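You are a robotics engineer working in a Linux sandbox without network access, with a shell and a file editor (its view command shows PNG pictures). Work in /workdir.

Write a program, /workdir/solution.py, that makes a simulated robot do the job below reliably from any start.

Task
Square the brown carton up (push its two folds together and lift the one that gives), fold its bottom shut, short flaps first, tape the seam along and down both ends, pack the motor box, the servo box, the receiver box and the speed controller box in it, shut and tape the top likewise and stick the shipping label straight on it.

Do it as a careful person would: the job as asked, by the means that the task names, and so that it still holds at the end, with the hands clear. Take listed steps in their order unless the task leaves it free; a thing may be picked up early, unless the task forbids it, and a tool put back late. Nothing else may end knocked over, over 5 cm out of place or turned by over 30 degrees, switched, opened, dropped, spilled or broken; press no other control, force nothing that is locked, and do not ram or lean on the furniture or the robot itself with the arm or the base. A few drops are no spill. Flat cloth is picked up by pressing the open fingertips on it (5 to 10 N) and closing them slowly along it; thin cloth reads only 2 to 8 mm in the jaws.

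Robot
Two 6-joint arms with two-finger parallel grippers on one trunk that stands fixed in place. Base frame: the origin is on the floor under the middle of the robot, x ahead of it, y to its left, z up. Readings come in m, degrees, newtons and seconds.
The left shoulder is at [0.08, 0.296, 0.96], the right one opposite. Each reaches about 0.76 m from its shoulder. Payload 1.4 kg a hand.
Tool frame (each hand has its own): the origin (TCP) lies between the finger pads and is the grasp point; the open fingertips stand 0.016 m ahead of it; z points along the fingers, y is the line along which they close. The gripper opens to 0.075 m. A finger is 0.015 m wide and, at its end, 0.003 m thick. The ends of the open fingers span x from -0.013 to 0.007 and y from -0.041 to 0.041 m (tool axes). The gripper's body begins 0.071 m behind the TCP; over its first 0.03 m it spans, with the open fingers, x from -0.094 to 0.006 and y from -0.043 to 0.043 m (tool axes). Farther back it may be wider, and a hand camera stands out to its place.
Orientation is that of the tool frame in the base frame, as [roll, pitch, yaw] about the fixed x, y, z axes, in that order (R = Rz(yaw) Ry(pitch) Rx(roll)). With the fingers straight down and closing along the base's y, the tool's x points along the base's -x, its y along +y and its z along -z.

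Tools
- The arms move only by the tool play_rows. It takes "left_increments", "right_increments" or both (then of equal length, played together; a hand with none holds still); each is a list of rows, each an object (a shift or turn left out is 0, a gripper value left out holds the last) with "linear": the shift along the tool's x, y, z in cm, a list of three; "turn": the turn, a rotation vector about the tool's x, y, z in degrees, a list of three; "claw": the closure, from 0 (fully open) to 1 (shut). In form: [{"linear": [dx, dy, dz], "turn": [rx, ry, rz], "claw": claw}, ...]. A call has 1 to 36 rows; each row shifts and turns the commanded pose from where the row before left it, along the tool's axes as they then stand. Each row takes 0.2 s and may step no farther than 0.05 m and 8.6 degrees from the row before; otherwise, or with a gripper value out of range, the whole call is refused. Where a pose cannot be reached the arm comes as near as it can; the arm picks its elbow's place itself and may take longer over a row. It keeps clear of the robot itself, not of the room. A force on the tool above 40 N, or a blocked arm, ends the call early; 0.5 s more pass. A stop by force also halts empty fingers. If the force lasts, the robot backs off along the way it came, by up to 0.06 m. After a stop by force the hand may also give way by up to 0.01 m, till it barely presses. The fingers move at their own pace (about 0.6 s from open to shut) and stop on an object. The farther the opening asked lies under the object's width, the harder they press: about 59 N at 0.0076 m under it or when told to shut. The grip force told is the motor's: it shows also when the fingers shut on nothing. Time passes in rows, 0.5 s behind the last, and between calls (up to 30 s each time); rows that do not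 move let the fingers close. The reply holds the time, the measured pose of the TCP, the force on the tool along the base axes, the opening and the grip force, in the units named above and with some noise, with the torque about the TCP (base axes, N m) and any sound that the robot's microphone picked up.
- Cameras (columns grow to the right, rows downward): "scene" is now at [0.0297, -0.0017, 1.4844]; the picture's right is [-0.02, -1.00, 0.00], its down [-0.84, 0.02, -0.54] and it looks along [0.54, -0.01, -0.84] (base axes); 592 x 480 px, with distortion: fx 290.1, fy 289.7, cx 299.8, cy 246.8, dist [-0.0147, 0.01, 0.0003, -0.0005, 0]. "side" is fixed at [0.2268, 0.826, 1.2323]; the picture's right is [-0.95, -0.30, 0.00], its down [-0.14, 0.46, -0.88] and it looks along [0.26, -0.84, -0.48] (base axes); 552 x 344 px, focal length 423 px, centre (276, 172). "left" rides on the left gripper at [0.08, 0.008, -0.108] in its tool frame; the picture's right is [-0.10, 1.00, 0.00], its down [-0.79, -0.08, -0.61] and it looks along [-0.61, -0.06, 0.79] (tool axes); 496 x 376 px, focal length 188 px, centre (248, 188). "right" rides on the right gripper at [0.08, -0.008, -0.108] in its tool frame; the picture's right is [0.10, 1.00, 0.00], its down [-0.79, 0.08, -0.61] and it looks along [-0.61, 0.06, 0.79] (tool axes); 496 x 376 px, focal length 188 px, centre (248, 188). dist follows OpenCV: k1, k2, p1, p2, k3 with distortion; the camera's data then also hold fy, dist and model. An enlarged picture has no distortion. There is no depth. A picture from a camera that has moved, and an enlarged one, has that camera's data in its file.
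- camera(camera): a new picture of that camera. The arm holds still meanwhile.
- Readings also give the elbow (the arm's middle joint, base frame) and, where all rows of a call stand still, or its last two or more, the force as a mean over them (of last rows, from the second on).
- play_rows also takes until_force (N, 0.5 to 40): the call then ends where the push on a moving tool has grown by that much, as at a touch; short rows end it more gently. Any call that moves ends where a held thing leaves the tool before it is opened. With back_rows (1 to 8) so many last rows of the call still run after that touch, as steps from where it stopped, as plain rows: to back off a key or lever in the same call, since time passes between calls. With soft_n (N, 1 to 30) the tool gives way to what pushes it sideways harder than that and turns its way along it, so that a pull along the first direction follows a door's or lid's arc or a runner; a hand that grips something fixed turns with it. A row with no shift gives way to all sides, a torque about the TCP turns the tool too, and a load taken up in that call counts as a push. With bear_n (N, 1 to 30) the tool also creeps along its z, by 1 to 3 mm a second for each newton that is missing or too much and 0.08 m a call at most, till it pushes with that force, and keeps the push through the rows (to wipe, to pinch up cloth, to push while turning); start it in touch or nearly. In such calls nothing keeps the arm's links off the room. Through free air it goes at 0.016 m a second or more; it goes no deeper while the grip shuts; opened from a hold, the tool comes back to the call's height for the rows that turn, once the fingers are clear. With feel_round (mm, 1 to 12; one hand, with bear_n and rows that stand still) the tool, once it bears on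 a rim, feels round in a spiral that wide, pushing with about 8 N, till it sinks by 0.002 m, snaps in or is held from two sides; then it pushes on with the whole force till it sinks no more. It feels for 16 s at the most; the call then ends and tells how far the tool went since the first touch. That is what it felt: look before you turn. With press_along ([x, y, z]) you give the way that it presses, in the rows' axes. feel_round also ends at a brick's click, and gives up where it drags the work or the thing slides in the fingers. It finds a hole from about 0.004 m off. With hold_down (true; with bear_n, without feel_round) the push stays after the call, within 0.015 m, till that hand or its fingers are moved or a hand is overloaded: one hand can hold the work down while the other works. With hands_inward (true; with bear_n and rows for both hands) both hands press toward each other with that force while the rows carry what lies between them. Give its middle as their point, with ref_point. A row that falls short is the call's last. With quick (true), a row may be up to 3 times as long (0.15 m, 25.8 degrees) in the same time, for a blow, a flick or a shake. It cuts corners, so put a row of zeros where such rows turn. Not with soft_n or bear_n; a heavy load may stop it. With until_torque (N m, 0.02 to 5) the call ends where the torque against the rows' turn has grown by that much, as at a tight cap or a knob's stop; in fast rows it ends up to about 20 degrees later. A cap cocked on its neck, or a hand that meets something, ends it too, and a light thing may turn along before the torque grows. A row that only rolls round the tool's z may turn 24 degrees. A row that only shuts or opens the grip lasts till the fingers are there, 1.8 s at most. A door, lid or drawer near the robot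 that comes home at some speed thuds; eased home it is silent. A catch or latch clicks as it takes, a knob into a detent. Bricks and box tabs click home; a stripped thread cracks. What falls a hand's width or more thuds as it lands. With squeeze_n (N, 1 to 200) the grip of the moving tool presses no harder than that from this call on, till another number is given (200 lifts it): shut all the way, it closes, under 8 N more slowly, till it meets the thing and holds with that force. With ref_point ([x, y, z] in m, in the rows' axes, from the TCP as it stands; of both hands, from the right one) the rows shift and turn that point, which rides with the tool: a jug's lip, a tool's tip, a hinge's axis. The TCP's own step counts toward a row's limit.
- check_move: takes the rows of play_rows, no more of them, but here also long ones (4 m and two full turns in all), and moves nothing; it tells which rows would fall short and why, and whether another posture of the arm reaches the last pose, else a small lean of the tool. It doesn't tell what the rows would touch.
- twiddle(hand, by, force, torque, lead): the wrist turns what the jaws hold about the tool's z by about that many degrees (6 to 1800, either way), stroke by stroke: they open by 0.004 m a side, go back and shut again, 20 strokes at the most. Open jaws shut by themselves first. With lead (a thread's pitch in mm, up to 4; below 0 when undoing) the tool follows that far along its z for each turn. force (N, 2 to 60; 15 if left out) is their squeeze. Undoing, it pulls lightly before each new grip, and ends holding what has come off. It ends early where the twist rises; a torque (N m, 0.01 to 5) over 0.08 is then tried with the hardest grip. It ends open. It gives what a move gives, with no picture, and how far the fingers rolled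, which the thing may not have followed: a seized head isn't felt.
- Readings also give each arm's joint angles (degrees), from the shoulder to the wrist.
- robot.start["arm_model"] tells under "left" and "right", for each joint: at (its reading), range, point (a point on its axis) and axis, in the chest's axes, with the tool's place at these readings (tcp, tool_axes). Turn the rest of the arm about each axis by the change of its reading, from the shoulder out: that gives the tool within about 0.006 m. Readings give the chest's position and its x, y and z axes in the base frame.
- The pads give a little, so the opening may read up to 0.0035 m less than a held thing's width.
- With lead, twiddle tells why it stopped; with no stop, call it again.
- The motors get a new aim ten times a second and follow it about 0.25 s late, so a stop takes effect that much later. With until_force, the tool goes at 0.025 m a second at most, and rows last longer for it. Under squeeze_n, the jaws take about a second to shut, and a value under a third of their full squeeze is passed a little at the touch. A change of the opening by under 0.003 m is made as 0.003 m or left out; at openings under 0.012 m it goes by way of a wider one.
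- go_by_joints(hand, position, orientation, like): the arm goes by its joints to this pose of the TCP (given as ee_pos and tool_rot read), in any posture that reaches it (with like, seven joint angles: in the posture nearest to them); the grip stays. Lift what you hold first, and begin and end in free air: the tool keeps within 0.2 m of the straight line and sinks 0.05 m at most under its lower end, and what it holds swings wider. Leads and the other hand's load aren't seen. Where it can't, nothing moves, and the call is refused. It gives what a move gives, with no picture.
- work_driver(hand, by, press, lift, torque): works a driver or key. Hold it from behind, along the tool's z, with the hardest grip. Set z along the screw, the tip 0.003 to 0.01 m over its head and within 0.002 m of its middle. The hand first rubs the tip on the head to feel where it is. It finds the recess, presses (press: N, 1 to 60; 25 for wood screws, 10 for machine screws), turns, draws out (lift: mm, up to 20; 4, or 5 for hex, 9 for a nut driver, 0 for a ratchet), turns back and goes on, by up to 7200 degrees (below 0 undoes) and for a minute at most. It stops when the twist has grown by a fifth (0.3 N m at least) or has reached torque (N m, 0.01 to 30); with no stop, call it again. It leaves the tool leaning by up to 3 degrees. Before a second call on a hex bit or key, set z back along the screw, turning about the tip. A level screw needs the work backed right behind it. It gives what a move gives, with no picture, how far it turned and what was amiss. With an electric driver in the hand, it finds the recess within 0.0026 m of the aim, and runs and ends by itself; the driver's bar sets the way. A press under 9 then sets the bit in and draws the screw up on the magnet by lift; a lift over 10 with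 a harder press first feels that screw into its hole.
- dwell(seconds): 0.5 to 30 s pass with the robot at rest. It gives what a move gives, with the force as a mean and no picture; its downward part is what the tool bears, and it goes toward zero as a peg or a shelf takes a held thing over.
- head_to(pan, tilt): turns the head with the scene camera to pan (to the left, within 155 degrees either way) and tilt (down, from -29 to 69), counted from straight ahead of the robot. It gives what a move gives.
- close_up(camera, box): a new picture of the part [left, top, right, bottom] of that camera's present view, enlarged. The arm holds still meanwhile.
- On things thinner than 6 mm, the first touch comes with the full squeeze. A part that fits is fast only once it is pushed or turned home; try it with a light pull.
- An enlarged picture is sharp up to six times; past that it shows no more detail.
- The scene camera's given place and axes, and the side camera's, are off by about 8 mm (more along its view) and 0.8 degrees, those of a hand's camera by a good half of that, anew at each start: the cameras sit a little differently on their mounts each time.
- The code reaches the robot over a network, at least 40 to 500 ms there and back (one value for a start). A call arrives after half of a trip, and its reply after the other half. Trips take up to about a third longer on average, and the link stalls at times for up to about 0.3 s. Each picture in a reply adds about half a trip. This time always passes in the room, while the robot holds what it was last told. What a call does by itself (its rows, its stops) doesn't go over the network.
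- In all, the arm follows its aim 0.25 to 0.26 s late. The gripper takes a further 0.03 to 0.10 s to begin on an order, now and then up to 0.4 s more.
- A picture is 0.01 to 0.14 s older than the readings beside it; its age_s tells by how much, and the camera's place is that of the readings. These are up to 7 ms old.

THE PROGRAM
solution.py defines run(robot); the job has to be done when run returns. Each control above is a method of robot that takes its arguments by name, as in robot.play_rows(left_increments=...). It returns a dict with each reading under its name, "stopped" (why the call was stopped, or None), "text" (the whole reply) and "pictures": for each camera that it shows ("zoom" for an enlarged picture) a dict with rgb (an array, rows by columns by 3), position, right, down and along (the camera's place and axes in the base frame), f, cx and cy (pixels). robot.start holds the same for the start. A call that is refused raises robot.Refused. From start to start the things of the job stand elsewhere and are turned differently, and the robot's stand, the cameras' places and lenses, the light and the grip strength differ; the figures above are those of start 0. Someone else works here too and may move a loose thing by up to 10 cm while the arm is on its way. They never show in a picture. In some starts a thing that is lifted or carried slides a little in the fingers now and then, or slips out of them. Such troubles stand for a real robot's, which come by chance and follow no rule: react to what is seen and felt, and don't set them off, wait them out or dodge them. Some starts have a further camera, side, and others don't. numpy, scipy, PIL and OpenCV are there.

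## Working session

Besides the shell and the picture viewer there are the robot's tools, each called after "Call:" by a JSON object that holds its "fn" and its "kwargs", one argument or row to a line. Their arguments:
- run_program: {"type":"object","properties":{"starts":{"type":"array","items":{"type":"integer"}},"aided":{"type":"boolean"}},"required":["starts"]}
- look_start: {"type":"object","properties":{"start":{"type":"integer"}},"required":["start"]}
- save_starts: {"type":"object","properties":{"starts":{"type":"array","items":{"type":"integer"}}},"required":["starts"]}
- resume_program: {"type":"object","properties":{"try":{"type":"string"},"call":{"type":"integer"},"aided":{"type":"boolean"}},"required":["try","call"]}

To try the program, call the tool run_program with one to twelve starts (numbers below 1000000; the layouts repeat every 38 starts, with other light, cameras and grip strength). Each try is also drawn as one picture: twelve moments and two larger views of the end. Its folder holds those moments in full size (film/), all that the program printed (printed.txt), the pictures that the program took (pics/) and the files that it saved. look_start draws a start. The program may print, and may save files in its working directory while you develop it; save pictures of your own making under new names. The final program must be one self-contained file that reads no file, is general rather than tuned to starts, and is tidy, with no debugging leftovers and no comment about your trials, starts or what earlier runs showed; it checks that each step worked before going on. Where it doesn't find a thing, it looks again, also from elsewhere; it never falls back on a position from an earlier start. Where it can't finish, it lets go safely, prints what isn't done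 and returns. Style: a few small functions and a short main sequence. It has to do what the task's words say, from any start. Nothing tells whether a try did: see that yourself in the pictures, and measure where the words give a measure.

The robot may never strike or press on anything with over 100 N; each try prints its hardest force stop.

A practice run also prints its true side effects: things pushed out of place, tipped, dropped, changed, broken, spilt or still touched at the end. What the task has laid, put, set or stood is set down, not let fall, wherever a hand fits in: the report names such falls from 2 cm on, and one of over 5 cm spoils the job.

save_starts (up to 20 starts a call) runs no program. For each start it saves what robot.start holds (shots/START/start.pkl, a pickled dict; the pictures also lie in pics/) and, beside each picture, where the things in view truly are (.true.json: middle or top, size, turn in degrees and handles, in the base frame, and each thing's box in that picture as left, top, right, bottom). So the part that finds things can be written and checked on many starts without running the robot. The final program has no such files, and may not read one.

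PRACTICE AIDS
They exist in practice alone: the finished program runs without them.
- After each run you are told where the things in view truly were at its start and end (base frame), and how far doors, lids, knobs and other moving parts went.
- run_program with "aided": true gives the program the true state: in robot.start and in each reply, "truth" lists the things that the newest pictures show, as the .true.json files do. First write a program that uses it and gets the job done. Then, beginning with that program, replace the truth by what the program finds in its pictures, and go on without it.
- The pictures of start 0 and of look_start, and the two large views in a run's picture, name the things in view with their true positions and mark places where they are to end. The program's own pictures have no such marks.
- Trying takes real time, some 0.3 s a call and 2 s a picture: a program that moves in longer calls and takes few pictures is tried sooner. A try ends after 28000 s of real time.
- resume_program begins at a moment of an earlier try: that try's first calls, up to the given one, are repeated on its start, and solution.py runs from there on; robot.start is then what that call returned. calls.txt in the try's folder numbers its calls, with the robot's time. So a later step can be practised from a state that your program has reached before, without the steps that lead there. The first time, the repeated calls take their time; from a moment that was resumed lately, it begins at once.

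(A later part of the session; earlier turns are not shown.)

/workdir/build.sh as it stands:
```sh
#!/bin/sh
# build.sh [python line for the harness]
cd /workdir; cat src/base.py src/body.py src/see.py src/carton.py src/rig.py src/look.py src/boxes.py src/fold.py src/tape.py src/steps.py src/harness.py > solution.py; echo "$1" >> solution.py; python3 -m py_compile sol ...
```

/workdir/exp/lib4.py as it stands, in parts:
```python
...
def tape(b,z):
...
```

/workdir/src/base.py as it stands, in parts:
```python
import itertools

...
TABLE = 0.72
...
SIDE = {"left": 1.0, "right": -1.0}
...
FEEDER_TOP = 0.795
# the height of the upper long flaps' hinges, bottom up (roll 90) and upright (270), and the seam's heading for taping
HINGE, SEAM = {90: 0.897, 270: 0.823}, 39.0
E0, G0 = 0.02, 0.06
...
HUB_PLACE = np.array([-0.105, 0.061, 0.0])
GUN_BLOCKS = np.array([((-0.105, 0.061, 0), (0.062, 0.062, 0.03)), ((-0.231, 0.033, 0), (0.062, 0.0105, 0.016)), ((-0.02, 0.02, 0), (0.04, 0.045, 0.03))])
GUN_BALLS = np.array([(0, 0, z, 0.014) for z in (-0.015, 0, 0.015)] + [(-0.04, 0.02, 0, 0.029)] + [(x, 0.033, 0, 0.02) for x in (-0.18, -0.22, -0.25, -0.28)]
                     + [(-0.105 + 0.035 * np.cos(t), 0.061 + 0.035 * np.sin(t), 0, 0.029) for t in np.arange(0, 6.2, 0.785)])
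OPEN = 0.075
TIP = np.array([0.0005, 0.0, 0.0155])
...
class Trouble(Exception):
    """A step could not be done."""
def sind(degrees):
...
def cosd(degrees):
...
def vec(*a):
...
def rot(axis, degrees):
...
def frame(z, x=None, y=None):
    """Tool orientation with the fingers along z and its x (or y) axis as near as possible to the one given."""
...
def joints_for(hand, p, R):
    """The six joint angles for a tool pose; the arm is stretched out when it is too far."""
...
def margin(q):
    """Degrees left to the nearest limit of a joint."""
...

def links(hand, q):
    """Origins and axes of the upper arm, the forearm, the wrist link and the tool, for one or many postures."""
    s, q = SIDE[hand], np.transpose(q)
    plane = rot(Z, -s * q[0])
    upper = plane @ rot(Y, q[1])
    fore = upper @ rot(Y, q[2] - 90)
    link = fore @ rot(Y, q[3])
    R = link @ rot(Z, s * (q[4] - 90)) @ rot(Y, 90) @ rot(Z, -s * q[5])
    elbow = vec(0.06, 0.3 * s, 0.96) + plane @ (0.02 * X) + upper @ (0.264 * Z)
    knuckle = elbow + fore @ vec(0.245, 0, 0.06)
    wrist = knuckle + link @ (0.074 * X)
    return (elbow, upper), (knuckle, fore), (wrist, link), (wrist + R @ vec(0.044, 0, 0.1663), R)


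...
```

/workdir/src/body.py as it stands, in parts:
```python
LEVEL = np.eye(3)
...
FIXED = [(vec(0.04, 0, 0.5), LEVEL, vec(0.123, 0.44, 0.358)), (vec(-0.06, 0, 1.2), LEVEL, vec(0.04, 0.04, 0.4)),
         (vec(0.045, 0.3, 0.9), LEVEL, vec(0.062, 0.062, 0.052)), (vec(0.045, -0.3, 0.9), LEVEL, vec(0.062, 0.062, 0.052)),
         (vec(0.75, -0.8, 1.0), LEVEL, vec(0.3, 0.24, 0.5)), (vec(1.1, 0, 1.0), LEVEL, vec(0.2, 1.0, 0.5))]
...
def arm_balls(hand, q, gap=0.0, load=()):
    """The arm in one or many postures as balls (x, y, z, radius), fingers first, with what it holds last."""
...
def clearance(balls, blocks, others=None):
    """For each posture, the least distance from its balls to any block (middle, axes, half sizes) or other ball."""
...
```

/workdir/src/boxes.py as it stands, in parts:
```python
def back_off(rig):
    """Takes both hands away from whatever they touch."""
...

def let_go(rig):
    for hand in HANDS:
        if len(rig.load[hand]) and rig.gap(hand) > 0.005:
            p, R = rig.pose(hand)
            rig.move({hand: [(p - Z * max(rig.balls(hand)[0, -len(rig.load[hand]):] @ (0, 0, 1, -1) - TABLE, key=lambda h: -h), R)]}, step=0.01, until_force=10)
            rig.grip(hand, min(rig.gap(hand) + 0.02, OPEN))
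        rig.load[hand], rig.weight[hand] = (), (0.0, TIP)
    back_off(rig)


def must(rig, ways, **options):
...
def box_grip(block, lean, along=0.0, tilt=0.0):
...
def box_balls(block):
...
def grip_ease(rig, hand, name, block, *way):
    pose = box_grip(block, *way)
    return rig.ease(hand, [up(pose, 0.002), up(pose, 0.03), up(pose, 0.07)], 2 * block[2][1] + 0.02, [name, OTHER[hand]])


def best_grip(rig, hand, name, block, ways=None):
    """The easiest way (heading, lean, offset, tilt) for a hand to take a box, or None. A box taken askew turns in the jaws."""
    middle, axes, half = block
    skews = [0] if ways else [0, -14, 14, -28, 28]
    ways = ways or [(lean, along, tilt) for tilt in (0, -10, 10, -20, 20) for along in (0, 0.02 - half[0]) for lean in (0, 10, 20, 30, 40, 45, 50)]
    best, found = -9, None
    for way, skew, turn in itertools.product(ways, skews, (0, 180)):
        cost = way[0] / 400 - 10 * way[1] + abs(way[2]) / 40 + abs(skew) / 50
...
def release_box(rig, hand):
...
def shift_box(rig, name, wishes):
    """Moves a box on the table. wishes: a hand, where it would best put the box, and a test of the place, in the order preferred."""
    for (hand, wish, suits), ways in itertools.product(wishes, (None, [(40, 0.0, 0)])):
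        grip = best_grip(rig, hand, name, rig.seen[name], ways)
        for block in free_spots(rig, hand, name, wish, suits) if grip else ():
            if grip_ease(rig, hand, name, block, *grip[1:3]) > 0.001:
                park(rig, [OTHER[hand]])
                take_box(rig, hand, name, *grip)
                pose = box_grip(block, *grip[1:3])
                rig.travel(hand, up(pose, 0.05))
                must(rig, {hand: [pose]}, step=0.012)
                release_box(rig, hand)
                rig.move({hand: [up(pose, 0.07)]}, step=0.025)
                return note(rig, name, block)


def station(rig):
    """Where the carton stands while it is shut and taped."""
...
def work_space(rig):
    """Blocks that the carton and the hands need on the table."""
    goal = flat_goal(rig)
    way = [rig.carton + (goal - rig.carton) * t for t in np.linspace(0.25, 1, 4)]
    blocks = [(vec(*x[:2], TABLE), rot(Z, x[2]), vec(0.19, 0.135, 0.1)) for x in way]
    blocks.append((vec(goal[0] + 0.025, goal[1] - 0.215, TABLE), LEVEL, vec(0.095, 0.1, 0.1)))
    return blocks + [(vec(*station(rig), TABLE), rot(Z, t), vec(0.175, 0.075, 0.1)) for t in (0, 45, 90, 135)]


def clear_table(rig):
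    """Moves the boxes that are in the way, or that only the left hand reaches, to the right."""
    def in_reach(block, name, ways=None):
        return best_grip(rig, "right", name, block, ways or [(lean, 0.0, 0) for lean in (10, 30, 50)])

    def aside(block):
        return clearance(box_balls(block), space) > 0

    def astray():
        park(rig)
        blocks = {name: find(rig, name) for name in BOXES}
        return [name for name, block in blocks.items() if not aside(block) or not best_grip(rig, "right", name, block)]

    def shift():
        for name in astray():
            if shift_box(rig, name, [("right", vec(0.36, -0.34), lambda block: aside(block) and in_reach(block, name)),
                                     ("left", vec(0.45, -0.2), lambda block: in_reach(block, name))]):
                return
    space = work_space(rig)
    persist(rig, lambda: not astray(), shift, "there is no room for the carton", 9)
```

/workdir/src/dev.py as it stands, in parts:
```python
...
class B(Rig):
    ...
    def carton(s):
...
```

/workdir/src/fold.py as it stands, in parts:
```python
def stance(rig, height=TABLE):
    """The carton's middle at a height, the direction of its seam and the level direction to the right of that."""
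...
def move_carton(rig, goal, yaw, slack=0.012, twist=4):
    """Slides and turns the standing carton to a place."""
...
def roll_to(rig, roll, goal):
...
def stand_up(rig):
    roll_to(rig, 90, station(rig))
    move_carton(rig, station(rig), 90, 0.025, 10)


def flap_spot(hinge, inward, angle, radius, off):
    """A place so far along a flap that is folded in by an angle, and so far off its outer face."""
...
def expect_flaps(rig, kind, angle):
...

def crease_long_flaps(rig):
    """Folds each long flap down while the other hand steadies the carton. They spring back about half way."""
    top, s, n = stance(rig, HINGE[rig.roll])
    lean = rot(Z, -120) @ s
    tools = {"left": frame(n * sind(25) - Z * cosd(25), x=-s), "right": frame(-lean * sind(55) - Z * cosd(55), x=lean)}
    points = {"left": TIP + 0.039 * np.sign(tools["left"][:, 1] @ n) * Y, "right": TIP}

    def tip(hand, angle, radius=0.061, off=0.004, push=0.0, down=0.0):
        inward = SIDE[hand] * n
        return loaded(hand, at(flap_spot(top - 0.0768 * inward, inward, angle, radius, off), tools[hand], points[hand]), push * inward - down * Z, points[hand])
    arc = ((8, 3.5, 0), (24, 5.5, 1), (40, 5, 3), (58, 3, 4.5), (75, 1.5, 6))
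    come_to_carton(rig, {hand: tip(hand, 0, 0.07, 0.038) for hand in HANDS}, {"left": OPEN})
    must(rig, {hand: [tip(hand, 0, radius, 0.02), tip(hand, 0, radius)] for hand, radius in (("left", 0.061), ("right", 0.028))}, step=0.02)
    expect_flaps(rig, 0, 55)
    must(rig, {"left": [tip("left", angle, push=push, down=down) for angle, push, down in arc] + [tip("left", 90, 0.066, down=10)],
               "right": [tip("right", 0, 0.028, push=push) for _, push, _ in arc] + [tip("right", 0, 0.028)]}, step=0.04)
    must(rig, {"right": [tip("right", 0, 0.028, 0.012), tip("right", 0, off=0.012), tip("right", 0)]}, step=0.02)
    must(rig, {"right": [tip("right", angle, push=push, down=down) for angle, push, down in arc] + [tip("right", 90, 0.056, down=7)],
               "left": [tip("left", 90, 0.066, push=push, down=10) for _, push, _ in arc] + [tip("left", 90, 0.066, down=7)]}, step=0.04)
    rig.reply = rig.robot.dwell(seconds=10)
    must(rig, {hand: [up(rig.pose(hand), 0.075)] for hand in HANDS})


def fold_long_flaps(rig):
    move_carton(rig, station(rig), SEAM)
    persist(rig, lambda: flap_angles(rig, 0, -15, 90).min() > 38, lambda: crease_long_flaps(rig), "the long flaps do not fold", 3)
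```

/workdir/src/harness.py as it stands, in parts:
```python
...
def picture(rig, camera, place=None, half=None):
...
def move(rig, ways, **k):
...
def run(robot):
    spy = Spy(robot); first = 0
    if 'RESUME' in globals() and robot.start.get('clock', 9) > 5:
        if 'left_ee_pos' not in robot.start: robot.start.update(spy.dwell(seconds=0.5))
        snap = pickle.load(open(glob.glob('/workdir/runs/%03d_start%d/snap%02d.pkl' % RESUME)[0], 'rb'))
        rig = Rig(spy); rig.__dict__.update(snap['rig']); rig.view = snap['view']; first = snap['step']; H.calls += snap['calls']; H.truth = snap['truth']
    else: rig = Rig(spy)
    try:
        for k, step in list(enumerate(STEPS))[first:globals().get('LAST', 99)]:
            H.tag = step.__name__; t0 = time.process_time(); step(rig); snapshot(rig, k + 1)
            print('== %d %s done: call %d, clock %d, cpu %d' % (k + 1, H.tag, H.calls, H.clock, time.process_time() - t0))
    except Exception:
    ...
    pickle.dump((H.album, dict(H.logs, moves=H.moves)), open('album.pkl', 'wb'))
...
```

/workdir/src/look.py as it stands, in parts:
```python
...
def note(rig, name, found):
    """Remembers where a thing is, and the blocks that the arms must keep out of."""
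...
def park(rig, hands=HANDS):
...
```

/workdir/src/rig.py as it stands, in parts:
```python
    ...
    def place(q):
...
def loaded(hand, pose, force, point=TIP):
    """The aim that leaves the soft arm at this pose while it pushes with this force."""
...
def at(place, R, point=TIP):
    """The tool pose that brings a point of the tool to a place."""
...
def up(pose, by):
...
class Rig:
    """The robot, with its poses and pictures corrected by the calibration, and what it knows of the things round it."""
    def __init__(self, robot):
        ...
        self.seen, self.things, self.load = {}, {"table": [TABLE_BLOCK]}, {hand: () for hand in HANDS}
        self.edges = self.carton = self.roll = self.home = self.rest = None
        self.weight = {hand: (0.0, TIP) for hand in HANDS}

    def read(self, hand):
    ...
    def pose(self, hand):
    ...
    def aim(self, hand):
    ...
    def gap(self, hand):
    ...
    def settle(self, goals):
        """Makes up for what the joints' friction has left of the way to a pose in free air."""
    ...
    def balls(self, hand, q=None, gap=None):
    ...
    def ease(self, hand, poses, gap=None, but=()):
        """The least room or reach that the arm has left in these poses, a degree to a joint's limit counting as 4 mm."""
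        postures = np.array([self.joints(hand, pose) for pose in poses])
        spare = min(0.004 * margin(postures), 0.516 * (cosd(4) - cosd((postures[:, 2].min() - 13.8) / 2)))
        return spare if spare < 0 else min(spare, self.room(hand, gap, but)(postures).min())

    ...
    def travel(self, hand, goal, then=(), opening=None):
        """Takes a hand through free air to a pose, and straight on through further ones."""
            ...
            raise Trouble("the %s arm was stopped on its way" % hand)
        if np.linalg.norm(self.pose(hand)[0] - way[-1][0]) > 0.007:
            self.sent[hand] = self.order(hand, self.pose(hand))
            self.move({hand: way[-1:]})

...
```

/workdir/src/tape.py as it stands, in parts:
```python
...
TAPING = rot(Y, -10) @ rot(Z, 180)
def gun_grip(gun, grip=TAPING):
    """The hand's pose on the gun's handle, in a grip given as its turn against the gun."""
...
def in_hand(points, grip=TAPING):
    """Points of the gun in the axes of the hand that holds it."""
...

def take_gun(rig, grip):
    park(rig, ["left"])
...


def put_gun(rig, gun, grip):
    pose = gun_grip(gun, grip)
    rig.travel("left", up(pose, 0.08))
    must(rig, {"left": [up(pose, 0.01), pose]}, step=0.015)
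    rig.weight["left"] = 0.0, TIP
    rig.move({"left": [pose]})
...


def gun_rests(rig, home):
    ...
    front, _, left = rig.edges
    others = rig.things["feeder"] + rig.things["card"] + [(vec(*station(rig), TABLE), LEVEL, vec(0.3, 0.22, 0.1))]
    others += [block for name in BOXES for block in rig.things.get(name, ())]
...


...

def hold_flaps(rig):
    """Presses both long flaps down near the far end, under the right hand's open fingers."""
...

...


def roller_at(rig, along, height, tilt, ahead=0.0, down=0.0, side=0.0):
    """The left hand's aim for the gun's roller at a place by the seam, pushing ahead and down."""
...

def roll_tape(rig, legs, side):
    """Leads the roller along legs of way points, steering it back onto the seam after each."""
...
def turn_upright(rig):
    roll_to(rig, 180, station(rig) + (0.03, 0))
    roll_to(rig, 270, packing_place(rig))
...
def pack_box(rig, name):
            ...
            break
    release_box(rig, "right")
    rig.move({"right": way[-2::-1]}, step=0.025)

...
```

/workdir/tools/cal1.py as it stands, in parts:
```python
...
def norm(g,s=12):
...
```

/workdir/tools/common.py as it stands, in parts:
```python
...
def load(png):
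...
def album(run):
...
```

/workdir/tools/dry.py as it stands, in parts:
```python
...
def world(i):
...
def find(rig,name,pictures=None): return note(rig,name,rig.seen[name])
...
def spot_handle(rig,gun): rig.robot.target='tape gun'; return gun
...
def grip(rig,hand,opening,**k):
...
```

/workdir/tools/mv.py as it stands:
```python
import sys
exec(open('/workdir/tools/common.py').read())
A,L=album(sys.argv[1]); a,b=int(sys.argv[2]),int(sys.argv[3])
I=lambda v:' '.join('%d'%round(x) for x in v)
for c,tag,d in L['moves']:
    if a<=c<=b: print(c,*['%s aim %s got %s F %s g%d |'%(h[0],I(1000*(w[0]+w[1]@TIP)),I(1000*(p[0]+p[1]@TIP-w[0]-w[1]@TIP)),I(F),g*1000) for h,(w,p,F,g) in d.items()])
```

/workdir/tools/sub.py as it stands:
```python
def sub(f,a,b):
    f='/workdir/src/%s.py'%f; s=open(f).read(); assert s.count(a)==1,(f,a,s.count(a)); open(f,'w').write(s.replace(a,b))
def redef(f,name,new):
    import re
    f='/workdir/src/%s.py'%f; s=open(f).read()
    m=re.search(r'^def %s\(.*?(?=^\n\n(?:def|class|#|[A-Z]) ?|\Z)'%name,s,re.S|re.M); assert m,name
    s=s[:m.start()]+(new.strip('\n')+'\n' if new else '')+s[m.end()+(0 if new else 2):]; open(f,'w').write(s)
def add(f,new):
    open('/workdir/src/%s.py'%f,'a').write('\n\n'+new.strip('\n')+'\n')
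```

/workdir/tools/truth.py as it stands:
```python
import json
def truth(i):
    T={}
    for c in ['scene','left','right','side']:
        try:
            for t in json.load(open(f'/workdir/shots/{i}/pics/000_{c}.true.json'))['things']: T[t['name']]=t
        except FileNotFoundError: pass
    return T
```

```bash
cd /workdir && python3 - <<'E'
exec(open('/workdir/tools/sub.py').read())
sub('base',"((-0.231, 0.033, 0), (0.062, 0.0105, 0.016))","((-0.225, 0.033, 0), (0.062, 0.0105, 0.016))")
sub('base','''# the height of the upper long flaps' hinges, bottom up (roll 90) and upright (270), and the seam's heading for taping
HINGE, SEAM = {90: 0.897, 270: 0.823}, 39.0''','''# the height of the upper long flaps' hinges, bottom up (roll 90) and upright (270)
HINGE = {90: 0.897, 270: 0.823}''')
sub('rig',"        if np.linalg.norm(self.pose(hand)[0] - way[-1][0]) > 0.007:","        if np.linalg.norm(self.pose(hand)[0] - way[-1][0]) > 0.007 and not self.weight[hand][0]:")
sub('rig',"self.edges = self.carton = self.roll = self.home = self.rest = None","self.edges = self.carton = self.roll = self.station = self.seam = self.home = self.rest = None\n        self.taken = {}")
redef('boxes','let_go','''
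def let_go(rig):
    """Backs off, and puts what a hand still holds back where it came from."""
    back_off(rig)
    for hand in list(rig.taken):
        if rig.gap(hand) > 0.005:
            set_down(rig, hand, rig.taken[hand])
        release(rig, hand, 0)
''')
redef('boxes','release_box','''
def release(rig, hand, by):
    rig.weight[hand], rig.load[hand] = (0.0, TIP), ()
    rig.taken.pop(hand, None)
    rig.grip(hand, min(rig.gap(hand) + by, OPEN))


def set_down(rig, hand, pose):
    rig.travel(hand, up(pose, 0.07), [up(pose, 0.03)])
    rig.settle({hand: up(pose, 0.03)})
    rig.move({hand: [up(rig.aim(hand), -0.03)]}, step=0.012)
    release(rig, hand, 0.016)
    rig.move({hand: [up(rig.aim(hand), 0.07)]}, step=0.025)


def pick_up(rig, hand, name, pose, balls, width):
    """Comes down on a thing from just over it, grips it and lifts it. balls: its shape in the tool's axes."""
    must(rig, {hand: [up(pose, 0.04)]})
    rig.settle({hand: up(pose, 0.04)})
    must(rig, {hand: [up(rig.aim(hand), -0.04)]}, step=0.012)
    rig.grip(hand, 0)
    if abs(rig.gap(hand) - width) > 0.008:
        release(rig, hand, 0.02)
        raise Trouble("the %s is not in the fingers" % name)
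    rig.things.pop(name, None)
    rig.load[hand], rig.taken[hand] = balls, pose
''')
sub('boxes','''    pose = box_grip(block, *way)
    must(rig, {hand: [up(pose, 0.04)]})
    rig.settle({hand: up(pose, 0.04)})
    must(rig, {hand: [up(rig.aim(hand), -0.04)]}, step=0.012)
    rig.grip(hand, 0)
    rig.things.pop(name, None)
    held = box_grip(block, *way[:2])
    rig.load[hand] = np.column_stack([(box_balls(block)[:, :3] - held[0]) @ held[1], box_balls(block)[:, 3]])
    if abs(rig.gap(hand) - 2 * half[1]) > 0.009:
        raise Trouble("the %s is not in the fingers" % name)
''','''    pose, held, balls = box_grip(block, *way), box_grip(block, *way[:2]), box_balls(block)
    pick_up(rig, hand, name, pose, np.column_stack([(balls[:, :3] - held[0]) @ held[1], balls[:, 3]]), 2 * half[1] - 0.001)
''')
sub('boxes','grips it and lifts it','and grips it')
sub('boxes','''                pose = box_grip(block, *grip[1:3])
                rig.travel(hand, up(pose, 0.05))
                must(rig, {hand: [pose]}, step=0.012)
                release_box(rig, hand)
                rig.move({hand: [up(pose, 0.07)]}, step=0.025)
''','''                set_down(rig, hand, box_grip(block, *grip[1:3]))
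''')
redef('boxes','station','''
def rolling_place(rig):
    return vec(max(0.405, rig.edges[0] + 0.085), 0.03)
''')
sub('boxes','''    return blocks + [(vec(*station(rig), TABLE), rot(Z, t), vec(0.175, 0.075, 0.1)) for t in (0, 45, 90, 135)]''',
'''    return blocks + [(vec(*place, TABLE), rot(Z, t), vec(0.175, 0.075, 0.1)) for t in (0, 45, 90, 135) for place in (rolling_place(rig), rig.station)]''')
sub('boxes',"    space = work_space(rig)\n","    choose_station(rig)\n    space = work_space(rig)\n")
sub('fold','''    roll_to(rig, 90, station(rig))
    move_carton(rig, station(rig), 90, 0.025, 10)''','''    roll_to(rig, 90, rolling_place(rig))
    move_carton(rig, rolling_place(rig), 90, 0.025, 10)''')
sub('fold',"move_carton(rig, station(rig), SEAM)","move_carton(rig, rig.station, rig.seam)")
sub('tape',"roll_to(rig, 180, station(rig) + (0.03, 0))","roll_to(rig, 180, rolling_place(rig) + (0.03, 0))")
sub('tape',"(vec(*station(rig), TABLE), LEVEL, vec(0.3, 0.22, 0.1))","(vec(*rig.station, TABLE), LEVEL, vec(0.3, 0.2, 0.1))")
sub('tape',"    release_box(rig, \"right\")\n","    release(rig, \"right\", 0.011)\n")
redef('tape','take_gun','''
def gun_balls(grip=TAPING):
    return np.column_stack([in_hand(GUN_BALLS[:, :3], grip), GUN_BALLS[:, 3]])


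def take_gun(rig, grip):
    park(rig, ["left"])
    gun = find(rig, "tape gun")
    rig.travel("left", up(gun_grip(gun, grip), 0.07), opening=0.06)
    gun = spot_handle(rig.picture("left"), gun)
    if gun is None:
        raise Trouble("the tape gun has been moved")
    rig.home, pose = rig.home or gun, gun_grip(gun, grip)
    pick_up(rig, "left", "tape gun", pose, gun_balls(grip), 0.021)
    rig.weight["left"] = 4.0, in_hand(vec(-0.125, 0.04, 0), grip)
    must(rig, {"left": [up(pose, 0.1)]}, step=0.02)
''')
redef('tape','put_gun','''
def put_gun(rig, gun, grip):
    set_down(rig, "left", gun_grip(gun, grip))
    note(rig, "tape gun", gun)
''')
redef('tape','hold_flaps','''
def holding(rig, height, force=0.0):
    """The right hand's aim with its open fingers on both long flaps, near the far end."""
    top, s, n = stance(rig, HINGE[rig.roll] + 0.007)
    lean = rot(Z, -122) @ s
    return loaded("right", at(top + 0.058 * s - 0.008 * n + height * Z, frame(-Z * cosd(70) - lean * sind(70), x=lean)), -force * Z)


def hold_flaps(rig):
    rig.travel("right", holding(rig, 0.085), opening=OPEN)
    expect_flaps(rig, 0, 90)
    must(rig, {"right": [holding(rig, 0.055), holding(rig, 0.025, 5), holding(rig, 0, 15)]}, step=0.02)
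''')
sub('tape','''def roll_tape(''','''def taping_room(rig, place, yaw):
    """The least room that the carton, the arms and the gun would have while taping at a place."""
    trial, fixed, rooms = copy.copy(rig), FIXED + rig.things["feeder"] + rig.things["card"], []
    for trial.roll in HINGE:
        trial.carton = np.r_[place, yaw, 90, np.zeros(8)]
        points = (-0.15, -0.02, -8), (-0.14, -0.04, -8), (-0.118, 0.022, -8), (0.135, -0.008, 60), (0.118, -0.06, 60), (0.16, -0.06, 35)
        left = np.array([joints_for("left", *roller_at(trial, *point)) for point in points])
        right = np.array([joints_for("right", *holding(trial, height)) for height in (0, 0.085)])
        balls, (middle, s, n) = arm_balls("left", left, 0.02, gun_balls()), stance(trial, TABLE + 0.05)
        rooms += [clearance(balls, fixed).min(), clearance(balls[:3], [], arm_balls("right", right, OPEN)[0]).min() - 0.015, leeway(left), leeway(right),
                  clearance(np.r_[middle, 0.12][None], fixed)]
    return min(rooms)


def choose_station(rig):
    """Settles where the carton stands while it is shut and taped, and the heading of its seam."""
    near = rolling_place(rig)[0]
    trials = [(vec(x, y), yaw) for x in np.arange(near, max(near, 0.44) + 0.011, 0.01) for y in np.arange(0, 0.11, 0.02) for yaw in range(24, 46, 3)]
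    rig.station, rig.seam = max(trials, key=lambda trial: taping_room(rig, *trial))


def roll_tape(''')
sub('base',"import itertools","import copy\nimport itertools")
sub('base','''def links(hand, q):''','''def leeway(postures):
    """The reach that the arm has left, a degree to a joint's limit counting as 4 mm."""
    return min(0.004 * margin(postures), 0.516 * (cosd(4) - cosd((postures[:, 2].min() - 13.8) / 2)))


def links(hand, q):''')
sub('rig',"spare = min(0.004 * margin(postures), 0.516 * (cosd(4) - cosd((postures[:, 2].min() - 13.8) / 2)))","spare = leeway(postures)")
sub('rig',", a degree to a joint's limit counting as 4 mm.",".")
E
cat > /tmp/a.py <<'E'
import sys; __name__='m'
exec(open('/workdir/tools/dry.py').read())
for i in range(38):
    rig=world(i); t0=time.time(); choose_station(rig); print(i,np.round(rig.edges[0],2),rig.seen['label'][0][:2],rig.station,rig.seam,round(1000*taping_room(rig,rig.station,rig.seam)),end=' | ' if i%2==0 else '\n')
print(time.time()-t0)
E
python3 /tmp/a.py
```

```text
0 0.24 [0.557 0.403] [0.415 0.08 ] 39 30 | 1 0.34 [0.672 0.355] [0.429 0.1  ] 42 21
2 0.25 [0.514 0.271] [0.415 0.04 ] 36 24 | 3 0.26 [0.576 0.314] [0.415 0.08 ] 39 30
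4 0.27 [0.58  0.413] [0.415 0.08 ] 39 30 | 5 0.19 [0.51 0.38] [0.415 0.08 ] 39 30
6 0.21 [0.519 0.319] [0.415 0.08 ] 39 28 | 7 0.25 [0.52  0.274] [0.415 0.04 ] 36 24
8 0.27 [0.543 0.324] [0.415 0.08 ] 39 30 | 9 0.25 [0.581 0.342] [0.415 0.08 ] 39 30
10 0.25 [0.56 0.33] [0.415 0.08 ] 39 30 | 11 0.24 [0.546 0.378] [0.415 0.08 ] 39 30
12 0.3 [0.61 0.48] [0.415 0.08 ] 39 30 | 13 0.23 [0.563 0.313] [0.415 0.08 ] 39 30
14 0.25 [0.544 0.407] [0.415 0.08 ] 39 30 | 15 0.25 [0.555 0.377] [0.415 0.08 ] 39 30
16 0.27 [0.56 0.48] [0.415 0.08 ] 39 30 | 17 0.27 [0.588 0.27 ] [0.415 0.04 ] 36 24
18 0.21 [0.505 0.312] [0.415 0.04 ] 36 24 | 19 0.31 [0.61 0.33] [0.415 0.08 ] 39 30
20 0.26 [0.554 0.314] [0.415 0.08 ] 39 30 | 21 0.26 [0.454 0.422] [0.415 0.08 ] 39 30
22 0.3 [0.639 0.317] [0.415 0.08 ] 39 30 | 23 0.26 [0.581 0.42 ] [0.415 0.08 ] 39 30
24 0.28 [0.554 0.423] [0.415 0.08 ] 39 30 | 25 0.26 [0.526 0.415] [0.415 0.08 ] 39 30
26 0.3 [0.61 0.33] [0.415 0.08 ] 39 30 | 27 0.3 [0.569 0.401] [0.415 0.08 ] 39 30
28 0.26 [0.56 0.33] [0.415 0.08 ] 39 30 | 29 0.31 [0.61 0.43] [0.415 0.08 ] 39 30
30 0.31 [0.605 0.372] [0.415 0.08 ] 39 30 | 31 0.33 [0.683 0.368] [0.413 0.08 ] 39 30
32 0.35 [0.66 0.33] [0.433 0.1  ] 42 21 | 33 0.35 [0.66 0.43] [0.433 0.1  ] 42 21
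34 0.26 [0.52  0.426] [0.415 0.08 ] 39 30 | 35 0.31 [0.61 0.43] [0.415 0.08 ] 39 30
36 0.29 [0.626 0.315] [0.415 0.08 ] 39 30 | 37 0.22 [0.529 0.313] [0.415 0.08 ] 39 30
1.3136091232299805
```

```bash
cd /workdir && python3 - <<'E'
exec(open('/workdir/tools/sub.py').read())
sub('harness',"    else: rig = Rig(spy)\n","        if rig.station is None and first > 1: choose_station(rig)\n    else: rig = Rig(spy)\n")
E
sed -i 's/station(rig)/rig.station/' /tmp/lab.py; LIM=0.006 python3 tools/dry.py 0 1 2 5 7 17 18 32 2>&1 | cut -c1-400; ./build.sh "RESUME=(83,0,7)"
```

```text
once more, since the right hand cannot reach [0.51 0.   0.98]
once more, since the right hand cannot reach [0.51 0.   0.98]
once more, since the right hand cannot reach [0.51 0.   0.98]
1 calls 85 cpu 7 3 FAIL fold_long_flaps Trouble('the long flaps do not fold') ['go', 'fold_long_flaps', 'persist']
0 calls 308 cpu 15 4 lay_strai:fixed 5(lay_straight/drag_flat)
2 calls 315 cpu 16 5 clear_tab:motor  5(release/grip) square_up:feeder 6(square_up/push_folds)
5 calls 303 cpu 13 4 pack:receiv 5(take_box/pick_up)
7 calls 293 cpu 15 3
17 calls 292 cpu 14 3 clear_tab:motor  3(take_box/pick_up)
once more, since the right hand cannot reach [0.51 0.   0.98]
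once more, since the right hand cannot reach [0.51 0.   0.98]
once more, since the right hand cannot reach [0.51 0.   0.98]
32 calls 49 cpu 3 0 FAIL fold_long_flaps Trouble('the long flaps do not fold') ['go', 'fold_long_flaps', 'persist']
18 calls 292 cpu 15 3 clear_tab:fixed 5(shift_box/set_down) pack:fixed 1(pick_up/grip)
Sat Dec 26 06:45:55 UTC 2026
```

```bash
cd /workdir && python3 - <<'E'
exec(open('/workdir/tools/sub.py').read())
s=open('/workdir/src/fold.py').read()
a=s.index('def crease_long_flaps'); b=s.index('    arc = ((8, 3.5')
s=s[:a]+'''def long_tip(rig, hand, angle, radius=0.061, off=0.004, push=0.0, down=0.0):
    """A hand's aim at its long flap: the left with one open finger, the right with the shut ones."""
    top, s, n = stance(rig, HINGE[rig.roll])
    inward, lean = SIDE[hand] * n, rot(Z, -120) @ s
    R = frame(n * sind(25) - Z * cosd(25), x=-s) if hand == "left" else frame(-lean * sind(55) - Z * cosd(55), x=lean)
    point = TIP + 0.039 * np.sign(R[:, 1] @ n) * (hand == "left") * Y
    return loaded(hand, at(flap_spot(top - 0.0768 * inward, inward, angle, radius, off), R, point), push * inward - down * Z, point)


def crease_long_flaps(rig):
    """Folds each long flap down while the other hand steadies the carton. They spring back about half way."""
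    tip = functools.partial(long_tip, rig)
'''+s[b:]
open('/workdir/src/fold.py','w').write(s)
sub('base',"import copy\n","import copy\nimport functools\n")
sub('tape','''        right = np.array([joints_for("right", *holding(trial, height)) for height in (0, 0.085)])
''','''        right = np.array([joints_for("right", *pose) for pose in (holding(trial, 0), holding(trial, 0.085), long_tip(trial, "right", 0, 0.07, 0.038))])
''')
sub('tape',"leeway(left), leeway(right),","2 * leeway(left), 2 * leeway(right),")
E
python3 /tmp/a.py | awk '{print}' | cut -c1-130 | grep -v "0.415 0.08 \] 39 30.*0.415 0.08 \] 39 30"; LIM=0.006 python3 tools/dry.py 1 32 33 31 2>&1 | cut -c1-400
```

```text
0 0.24 [0.557 0.403] [0.415 0.1  ] 39 32 | 1 0.34 [0.672 0.355] [0.429 0.08 ] 39 26
2 0.25 [0.514 0.271] [0.425 0.04 ] 36 26 | 3 0.26 [0.576 0.314] [0.415 0.08 ] 39 30
4 0.27 [0.58  0.413] [0.415 0.1  ] 39 32 | 5 0.19 [0.51 0.38] [0.415 0.1  ] 39 32
6 0.21 [0.519 0.319] [0.415 0.08 ] 39 28 | 7 0.25 [0.52  0.274] [0.425 0.06 ] 36 26
8 0.27 [0.543 0.324] [0.415 0.1  ] 39 30 | 9 0.25 [0.581 0.342] [0.415 0.1  ] 39 32
10 0.25 [0.56 0.33] [0.415 0.1  ] 39 32 | 11 0.24 [0.546 0.378] [0.415 0.1  ] 39 32
12 0.3 [0.61 0.48] [0.415 0.1  ] 39 32 | 13 0.23 [0.563 0.313] [0.415 0.08 ] 39 30
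14 0.25 [0.544 0.407] [0.415 0.1  ] 39 32 | 15 0.25 [0.555 0.377] [0.415 0.1  ] 39 32
16 0.27 [0.56 0.48] [0.415 0.1  ] 39 32 | 17 0.27 [0.588 0.27 ] [0.425 0.04 ] 36 26
18 0.21 [0.505 0.312] [0.425 0.06 ] 36 28 | 19 0.31 [0.61 0.33] [0.415 0.1  ] 39 32
20 0.26 [0.554 0.314] [0.415 0.08 ] 39 30 | 21 0.26 [0.454 0.422] [0.415 0.1  ] 39 32
22 0.3 [0.639 0.317] [0.415 0.08 ] 39 30 | 23 0.26 [0.581 0.42 ] [0.415 0.1  ] 39 32
24 0.28 [0.554 0.423] [0.415 0.1  ] 39 32 | 25 0.26 [0.526 0.415] [0.415 0.1  ] 39 32
26 0.3 [0.61 0.33] [0.415 0.1  ] 39 32 | 27 0.3 [0.569 0.401] [0.415 0.1  ] 39 32
28 0.26 [0.56 0.33] [0.415 0.1  ] 39 32 | 29 0.31 [0.61 0.43] [0.415 0.1  ] 39 32
30 0.31 [0.605 0.372] [0.415 0.1  ] 39 32 | 31 0.33 [0.683 0.368] [0.423 0.1  ] 39 32
32 0.35 [0.66 0.33] [0.433 0.04 ] 36 20 | 33 0.35 [0.66 0.43] [0.433 0.04 ] 36 20
34 0.26 [0.52  0.426] [0.415 0.1  ] 39 32 | 35 0.31 [0.61 0.43] [0.415 0.1  ] 39 32
1.5623183250427246
1 calls 301 cpu 15 4 pack:motor  4(take_box/pick_up)
32 calls 277 cpu 17 2 pack:motor  1(take_box/pick_up)
31 calls 303 cpu 13 4 clear_tab:jointr 2(take_box/travel) clear_tab:motor  4(release/grip)
33 calls 288 cpu 15 3
```

```bash
cd /workdir && ./build.sh "RESUME=(83,0,7)"
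```

```text
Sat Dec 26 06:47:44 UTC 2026
```

Call:
{"fn": "resume_program", "kwargs": {
  "try": "runs/083_start0",
  "call": 238,
  "aided": true
}}

```text
start 0: the program ran to its end; ended at 881 s after 114 calls; force stops 0; side effects: none; picture: runs/085_start0/film.png
truly, at the start (base frame, m): brown carton middle [0.41, 0.22, 0.722], turned -4.0 degrees; motor box middle [0.406, 0.032, 0.739], turned -177.0 degrees; brown carton inside top [0.407, 0.175, 0.798], turned -4.0 degrees; servo box middle [0.434, -0.137, 0.735], turned -73.0 degrees; receiver box middle [0.612, -0.155, 0.732], turned -17.0 degrees; speed controller box middle [0.387, -0.302, 0.734], turned 140.0 degrees; shipping label middle [0.557, 0.403, 0.795], turned -95.0 degrees; brown carton left wall middle [0.38, 0.222, 0.728], turned to 2.0 degrees (shut 90.0, open 0.0); brown carton left top flap middle [0.387, 0.307, 0.728], turned to 0.0 degrees (shut 90.0, open 0.0); brown carton left bottom flap middle [0.374, 0.137, 0.728], turned to 0.0 degrees (shut 90.0, open 0.0); hexacopter third motor middle [0.462, -0.669, 1.048], turned to -0.0 degrees (shut 0.0, open 360.0); brown carton front top flap middle [0.417, 0.308, 0.722], turned to 0.0 degrees (shut 90.0, open 0.0); brown carton front bottom flap middle [0.404, 0.131, 0.722], turned to 0.0 degrees (shut 90.0, open 0.0); brown carton back wall middle [0.56, 0.208, 0.731], turned to 178.0 degrees (shut 90.0, open 0.0); brown carton back top flap middle [0.567, 0.297, 0.731], turned to 0.0 degrees (shut 90.0, open 0.0); brown carton back bottom flap middle [0.553, 0.12, 0.731], turned to 0.0 degrees (shut 90.0, open 0.0)
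truly, at the end (base frame, m): brown carton middle [0.519, -0.012, 0.846], turned -152.0 degrees; motor box middle [0.338, -0.364, 0.739], turned 166.0 degrees; brown carton inside top [0.556, -0.08, 0.891], turned -152.0 degrees; servo box middle [0.424, -0.392, 0.735], turned 15.0 degrees; receiver box middle [0.621, -0.177, 0.732], turned 2.0 degrees; speed controller box middle [0.387, -0.302, 0.734], turned 140.0 degrees; shipping label middle [0.557, 0.403, 0.795], turned -95.0 degrees; red tape gun middle [0.339, 0.477, 0.749], turned 95.0 degrees; hexacopter third motor middle [0.462, -0.669, 1.048], turned to -0.0 degrees (shut 0.0, open 360.0)
truly, parts that move: brown carton left wall turns from 90 (shut) to 0 (open) degrees: 2 at the start, 2 to 92.4 on the way, 88.1 at the end; brown carton left top flap turns from 90 (shut) to 0 (open) degrees: 0 at the start, 0 to 0.2 on the way, 0.2 at the end; brown carton left bottom flap turns from 90 (shut) to 0 (open) degrees: 0 at the start, 0 to 90.8 on the way, 88.7 at the end; hexacopter third motor turns from 0 (shut) to 360 (open) degrees: -0 at the start, -0 to -0 on the way, -0 at the end; brown carton front top flap turns from 90 (shut) to 0 (open) degrees: 0 at the start, 0 to 2 on the way, 1.3 at the end; brown carton front bottom flap turns from 90 (shut) to 0 (open) degrees: 0 at the start, -1.4 to 90.3 on the way, 58.3 at the end; brown carton back wall turns from 90 (shut) to 0 (open) degrees: 178 at the start, 87.6 to 178 on the way, 91.9 at the end; brown carton back top flap turns from 90 (shut) to 0 (open) degrees: 0 at the start, 0 to 2.6 on the way, 1.8 at the end
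   #239 carton r90 405 30 99 88 |  s0.17 err 0 0 1 -1 ?
   #247 carton r90 417 98 40 92 |  s0.12 err -1 -1 1 0 ?
   #248 carton r90 418 98 40 92 | -3 0 s0.12 err -1 -2 1 0 ?
   #262 carton r90 418 99 40 92 | 54 54 s0.17 err -2 -2 1 0 ?
== 8 fold_long_flaps done: call 262, clock 613, cpu 17
   #263 carton r90 418 99 40 92 | 48 54 s0.17 err -2 -2 1 0 ?
   #264 note tape gun [0.3385 0.4661 0.749 ] [-1. -8.  0.] 0
   #266 handle 4 10 0 ('err', '2 -4 0', 0.1)
   #278 tape_seam heard: rip
   #279 tape_seam heard: rip
   #281 tape_seam heard: snap
   #285 carton r90 424 96 35 92 |  s-0.03 err -109 73 1 0 3 flaps 53 54 88 88 1 ? ? ?
   #303 note tape gun [0.338  0.4795 0.749 ] [-162.  357. -294.] 63
   #305 carton r90 450 71 25 90 | 51 39 s0.00 err -100 125 1 0 ?
   #306 carton r90 546 -55 25 90 | 54 54 s0.17 err -3 -1 1 0 ?
   #307 note tape gun [0.3361 0.4707 0.749 ] [-1. -8.  0.] 0
   #309 handle 3 10 0 ('err', '1 -2 0', -1.2)
   #318 tape_seam left hand out of reach, approached as far as the arm can: row 28 (row 28: the arm would meet the other arm; short by 0.008 m and 1
once more, since the left arm was stopped on its way
   #329 carton r90 549 -68 27 88 | 54 54 s0.16 err -1 0 1 0 ?
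   #330 note tape gun [0.337  0.4702 0.749 ] [-1. -8.  0.] 0
   #332 handle 3 10 0 ('err', '2 -3 0', -0.8)
   #341 tape_seam left hand out of reach, approached as far as the arm can: row 32 (row 32: the arm would meet the other arm; short by 0.022 m and 3
once more, since the left arm was stopped on its way
   #352 carton r90 550 -82 28 88 | 57 54 s0.16 err -3 -2 1 0 ?
FAILED in tape_seam call 352 File "solution.py", line 1665, in run | File "solution.py", line 1519, in tape_seam | File "solution.py", line 911, in persist | raise Trouble(what) | <run_path>.Trouble: the tape does not hold
```

```bash
cd /workdir && python3 tools/mv.py 085_start0 266 298; sed -n 90,130p exp/lib4.py; tail -22 exp/lib4.py | cut -c1-200; grep -n "def gun_axes" -A12 -r exp/lib2.py | cut -c1-220; grep -l "tape(b" exp/*.py; grep -l "snap" runs/*/printed.txt
```

```text
267 l aim 366 413 770 got 1 0 1 F 0 -1 2 g60 |
268 l aim 365 413 769 got 2 1 1 F -1 -1 1 g60 |
269 l aim 365 413 729 got 1 1 1 F -4 -1 3 g60 |
270 l aim 365 413 729 got 1 1 0 F -1 -1 3 g21 |
271 l aim 366 413 830 got 2 -1 -2 F 6 1 -6 g21 |
274 r aim 457 143 989 got -1 1 -1 F -9 -4 -2 g74 |
275 r aim 448 122 862 got 6 20 35 F 0 1 13 g74 |
276 l aim 268 -51 1079 got 1 2 -2 F 0 5 -8 g21 |
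277 l aim 276 -45 1059 got 1 2 -1 F -1 -1 -2 g21 |
278 l aim 311 -12 1055 got -11 -12 1 F -2 -8 -1 g21 |
279 l aim 312 -14 1093 got -12 -12 0 F 0 -6 -2 g21 |
280 l aim 308 -6 1075 got 0 -1 1 F -1 0 0 g21 |
281 l aim 369 11 1077 got -13 -6 -4 F -7 -1 -4 g21 |
282 r aim 532 50 937 got -1 2 1 F -11 -1 0 g74 |
283 l aim 446 53 1087 got 0 4 -4 F -6 1 -9 g21 |
284 l aim 547 131 1093 got 1 2 -1 F -4 0 -7 g21 |
286 r aim 341 35 910 got -1 1 -1 F 0 1 1 g74 |
287 r aim 335 30 858 got 0 1 -1 F -4 -5 0 g74 |
288 l aim 597 195 1086 got 2 2 1 F -10 -1 -6 g21 |
289 l aim 664 269 1023 got 2 2 1 F 2 2 -2 g21 |
290 r aim 343 41 865 got -1 0 -1 F -2 -2 -1 g74 |
291 l aim 629 253 1023 got 3 2 -1 F 6 1 -5 g21 |
292 l aim 635 245 970 got 0 1 2 F 2 1 -3 g21 |
293 l aim 603 214 1006 got 2 1 -1 F 5 1 -5 g21 |
294 l aim 578 191 1022 got 2 2 1 F 9 2 -5 g21 |
295 l aim 636 231 1027 got 2 1 2 F -7 -2 -5 g21 |
296 r aim 333 28 940 got 0 1 -2 F 2 3 0 g74 |
298 r aim 82 -546 1004 got 1 -1 -1 F 0 -3 2 g74 |
    b.move({'left':[L(-0.116,-0.002,-8,6*s)]},step=0.008); rep('up')
    b.move({'left':[L(-0.118,0.0,-8),L(-0.118,0.022,-8),L(-0.095,0.022,-6),L(-0.095,0.012,-6,-8*Z)]},step=0.008); rep('corner')
    b.move({'left':[L(-0.035,0.012,0,-8*Z)]},step=0.01); rep('top')
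    p,R=b.pose('right'); b.go('lift',right=[(p+0.03*Z,R),(p+0.04*Z+0.12*n,R)],quiet=True)
    b.move({'left':[L(0.06,0.012,25,-8*Z)]},step=0.01); rep('top',0)
    c,_,_=upright(b); top=vec(*c[:2],z); T=top+0.002*Z; print(top); cblock(b,top,s,z)
    lam=30; Rc=frame(-Z*cosd(lam)+s*sind(lam),x=n); inner=vec(-0.003,0.039*np.sign(Rc[:,1]@s),0.016)
    C=lambda dd,dz,F=0*Z: loaded('right',at(T+(-0.1086+0.0765*cosd(lam)-0.004+dd)*s+dz*Z+0.0*n,Rc,inner),F,inner)
    b.travel('right',C(-0.02,0.03)); b.go('clamp',right=[C(-0.01,0.005),C(0,0,-10*Z)],step=0.01)
    b.move({'left':[L(0.10,0.012,35,-8*Z)]},step=0.01); rep('top',0.05)
    b.move({'left':[L(0.10,0.016,38),L(0.135,0.016,50),L(0.135,-0.008,60)]},step=0.008); rep('out',0.08)
    b.move({'left':[L(0.118,-0.008,60,-6*s)],'right':[C(0,0,-10*Z+4*s)]},step=0.008); rep('wall2',0.08)
    b.move({'left':[L(0.118,-0.06,60,-6*s)]},step=0.008); rep('down',0.08)
    for al in (45,35):
        b.move({'left':[L(0.118,-0.06,al,-6*s)]},step=0.008,turn=4); rep('tilt')
    b.move({'left':[L(0.13,-0.06,35),L(0.16,-0.06,35)],'right':[C(0,0,-10*Z)]},step=0.008); rep('away',0.08)
    b.go('lift',right=[C(-0.01,0.03),C(-0.03,0.06)],quiet=True)
    b.travel('right',(vec(0.25,-0.25,0.98),DOWN))
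def gun_down(b,o,gy):
    G=gun_grasp(o,gy,1,10)
    b.travel('left',up(G,0.08)); b.go('down',left=[up(G,0.01),G],step=0.015); b.weight['left']=(0,TIP); b.go('rest',left=[G]); b.grip('left',0.06); b.go('up',left=[up(G,0.08)],quiet=True); b.load['lef
    b.things['gun']=[(o,rot(Z,gy),vec(0.155,0.065,0.03))]
exp/e40.py
exp/lib4.py
runs/053_start15/printed.txt
runs/054_start15/printed.txt
runs/071_start15/printed.txt
runs/085_start0/printed.txt
```

```bash
cd /workdir && cat > tools/roll.py <<'E'
import sys
exec(open('/workdir/tools/common.py').read()); exec(open('/workdir/src/tape.py').read())
A,L=album(sys.argv[1]); a,b=int(sys.argv[2]),int(sys.argv[3])
f=[x for x in A if 'fit' in x and x['call']<a and x['true'] and x['args'][0]<0.1][-1]; x=f['fit']; t=f['true'][0]
s=rot(Z,x[2])@X; n=np.cross(s,Z); T=vec(*x[:2],HINGE[f['roll']]+0.002); G0=gun_grip((np.zeros(3),LEVEL))[1]
I=lambda v:' '.join('%d'%round(x) for x in v)
def r(P):
    q=P[0]+P[1]@in_hand(np.zeros(3))-T; G=P[1]@G0.T
    return I([1000*q@s,1000*q@n,1000*q[2]])+' al %d lat %d'%(round(np.degrees(np.arctan2(-G[:,0]@s,-G[2,0]))),round(np.degrees(np.arcsin(G[:,0]@n))))
for c,tag,d in L['moves']:
    if a<=c<=b and 'left' in d: w,p,F,g=d['left']; print(c,'aim',r(w),'| got',r(p),'| F',I([F@s,F@n,F[2]]))
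E
python3 tools/roll.py 085_start0 276 295; grep -v "^ *\[\|carton" runs/054_start15/printed.txt | cut -c1-170 | head -30; grep "roller" runs/071_start15/printed.txt | cut -c1-170
```

```text
276 aim -150 0 -20 al -8 lat 0 | got -146 -2 -21 al -9 lat 0 | F 3 -4 -8
277 aim -140 0 -40 al -8 lat 0 | got -137 -2 -40 al -8 lat 0 | F -1 0 -2
278 aim -67 -13 -33 al -16 lat -2 | got -102 -3 -40 al -10 lat 0 | F -7 4 -1
279 aim -67 -11 5 al -16 lat -2 | got -102 -2 -3 al -10 lat -1 | F -4 5 -2
280 aim -104 -38 -23 al -4 lat -8 | got -105 -37 -22 al -4 lat -8 | F -1 -1 0
281 aim -66 -14 -24 al 1 lat -8 | got -98 -21 -29 al 7 lat -10 | F -6 -4 -4
283 aim -17 10 -17 al 12 lat -7 | got -15 4 -21 al 12 lat -8 | F -4 -5 -9
284 aim 61 29 -6 al 25 lat -3 | got 65 28 -7 al 25 lat -3 | F -3 -3 -7
288 aim 116 20 -5 al 32 lat -1 | got 122 20 -6 al 31 lat 0 | F -8 -5 -6
289 aim 135 9 -8 al 60 lat 0 | got 140 10 -10 al 59 lat 0 | F 3 0 -2
291 aim 81 -16 20 al 69 lat -4 | got 86 -15 16 al 68 lat -4 | F 6 3 -5
292 aim 81 -6 -33 al 69 lat -4 | got 84 -6 -36 al 68 lat -4 | F 2 0 -3
293 aim 64 -3 -35 al 56 lat -4 | got 68 -3 -37 al 56 lat -4 | F 5 2 -5
294 aim 54 -2 -41 al 47 lat -5 | got 59 -3 -41 al 47 lat -4 | F 9 4 -5
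295 aim 160 20 -60 al 35 lat 0 | got 165 22 -59 al 34 lat 0 | F -7 -2 -5
air roller [-137.    -4.5  -41.7] al -8.1 dq [ 0.5  0.5 -0.2 -0.8  0.6 -0.1] [-0.9 -1.7 -1.7] [-0.7  0.2 15.8]
wall roller [-109.1   -0.5  -41. ] al -9.0 dq [-0.1  0.4 -0.4  1.4  4.9 -6.1] [-4.9 -6.4 -2.6] [-1.2 -0.1 14.8]
up roller [-108.6   -3.2   -6.8] al -9.1 dq [ 0.1  0.6 -0.8  1.2  5.4 -6.1] [-1.7 -2.  -8.3] [-1.5 -0.5 14.3]
corner roller [-89.4   0.5   9.3] al -6.6 dq [ 0.5  1.  -0.   6.9 -0.1  2.8] [-2.6  1.6  0.8] [-0.9 -0.7 15.3]
top roller [-39.9   1.2   8.4] al 0.9 dq [0.5 0.8 0.1 7.3 1.5 0.8] [-1.7 -1.1  4.9] [-2.4 -0.6 14.7]
top roller [58.9 -0.5  9. ] al 25.6 dq [ 0.5  0.4  0.1  3.1  2.  -2.8] [2.6 0.5 4.9] [-3.4 -0.2 -0.5]
clamp r t=293.6 at [ 0.3239 -0.0119  0.8923] err [13.5  4.9 17.4] rot [ 1.7 -5.5 -0.9] F [-10.1, -4.8, 20.0] gap 0.075 
top roller [98.9  1.2  8.9] al 35.5 dq [ 0.2  0.5 -0.1  1.1  1.9 -4.2] [-7.6 -1.4 -0.8] [-8.7 -4.1 18.9]
out roller [138.4   2.7 -10.5] al 59.2 dq [ 0.3  0.3 -0.6  0.5 -0.1  0.6] [11.1  1.9 -4.8] [-6.2 -2.8 16.1]
wall2 roller [126.5  -0.3 -14.8] al 58.2 dq [ 0.9 -0.4  0.5  5.  -3.5  5.6] [10.8  5.6 -3.8] [-9.  -4.9 12.7]
down roller [126.7   0.5 -65.5] al 57.7 dq [ 0.8  0.   0.3  5.3 -3.5  5.7] [ 6.3  4.9 -1.5] [-7.  -4.  12.4]
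tilt roller [125.2  -0.3 -65.1] al 44.0 dq [ 1.  -0.2 -0.1  6.3 -4.   6.3] [12.8  5.2 -4.1] [-7.6 -3.4 12.9]
tilt roller [128.8   4.9 -56.9] al 33.5 dq [ 0.9  0.4 -0.   7.8 -4.9  5.9] [ 8.4  6.7 -0.8] [-6.8 -4.2 12.9]
away roller [163.6  -1.5 -60.5] al 34.4 dq [ 0.3  0.4 -0.8  1.3 -0.1 -0.1] [-11.3  -1.9  -3.5] [-6.4 -3.1 13.7]
down l t=331.4 at [0.3634 0.4021 0.746 ] err [0.  2.4 1. ] rot [ 0.3 -0.   0.1] F [-0.2, -1.6, 1.6] gap 0.0218 
rest l t=332.4 at [0.3632 0.4013 0.745 ] err [-0.2  1.6  0. ] rot [ 0.3 -0.  -0.1] F [-3.5, 0.4, 2.6] gap 0.0218 
air roller [-140.3   -3.9  -41.6] al -8.1 dq [-0.3  0.2 -0.1 -0.5 -0.1 -0.3] [ 0.7 -0.6 -1.8] [ 0.6  0.8 14.6]
wall roller [-113.2    0.3  -41.7] al -8.4 dq [-0.5  0.1 -0.2  3.3  4.5 -6.8] [-3.2 -9.3 -3.5] [-0.8 -0.6 15.5]
up roller [-112.8   -1.5   -5.3] al -8.4 dq [-0.4  0.2 -0.4  3.1  4.8 -6.9] [ -3.9  -4.9 -10.1] [-0.7 -0.2 15. ]
corner roller [-118.3    1.4   13.8] al -8.1 dq [ 0.   0.2  0.3  3.3 -0.2  0.2] [ 0.8 -3.1 -5.1] [-0.5  0.  13.8]
top roller [-105.6   -2.9    6.5] al 11.4 dq [-0.9  0.5 -0.1  8.   4.7 -9.5] [-3.4 -7.2  0.1] [-1.  -0.4 15.1]
top roller [43.9 -3.6 -0.7] al 28.0 dq [-0.2 -0.6 -1.1  5.3  1.4 -4.7] [-0.3 -1.7 -4.5] [-2.6 -1.2  0.1]
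```

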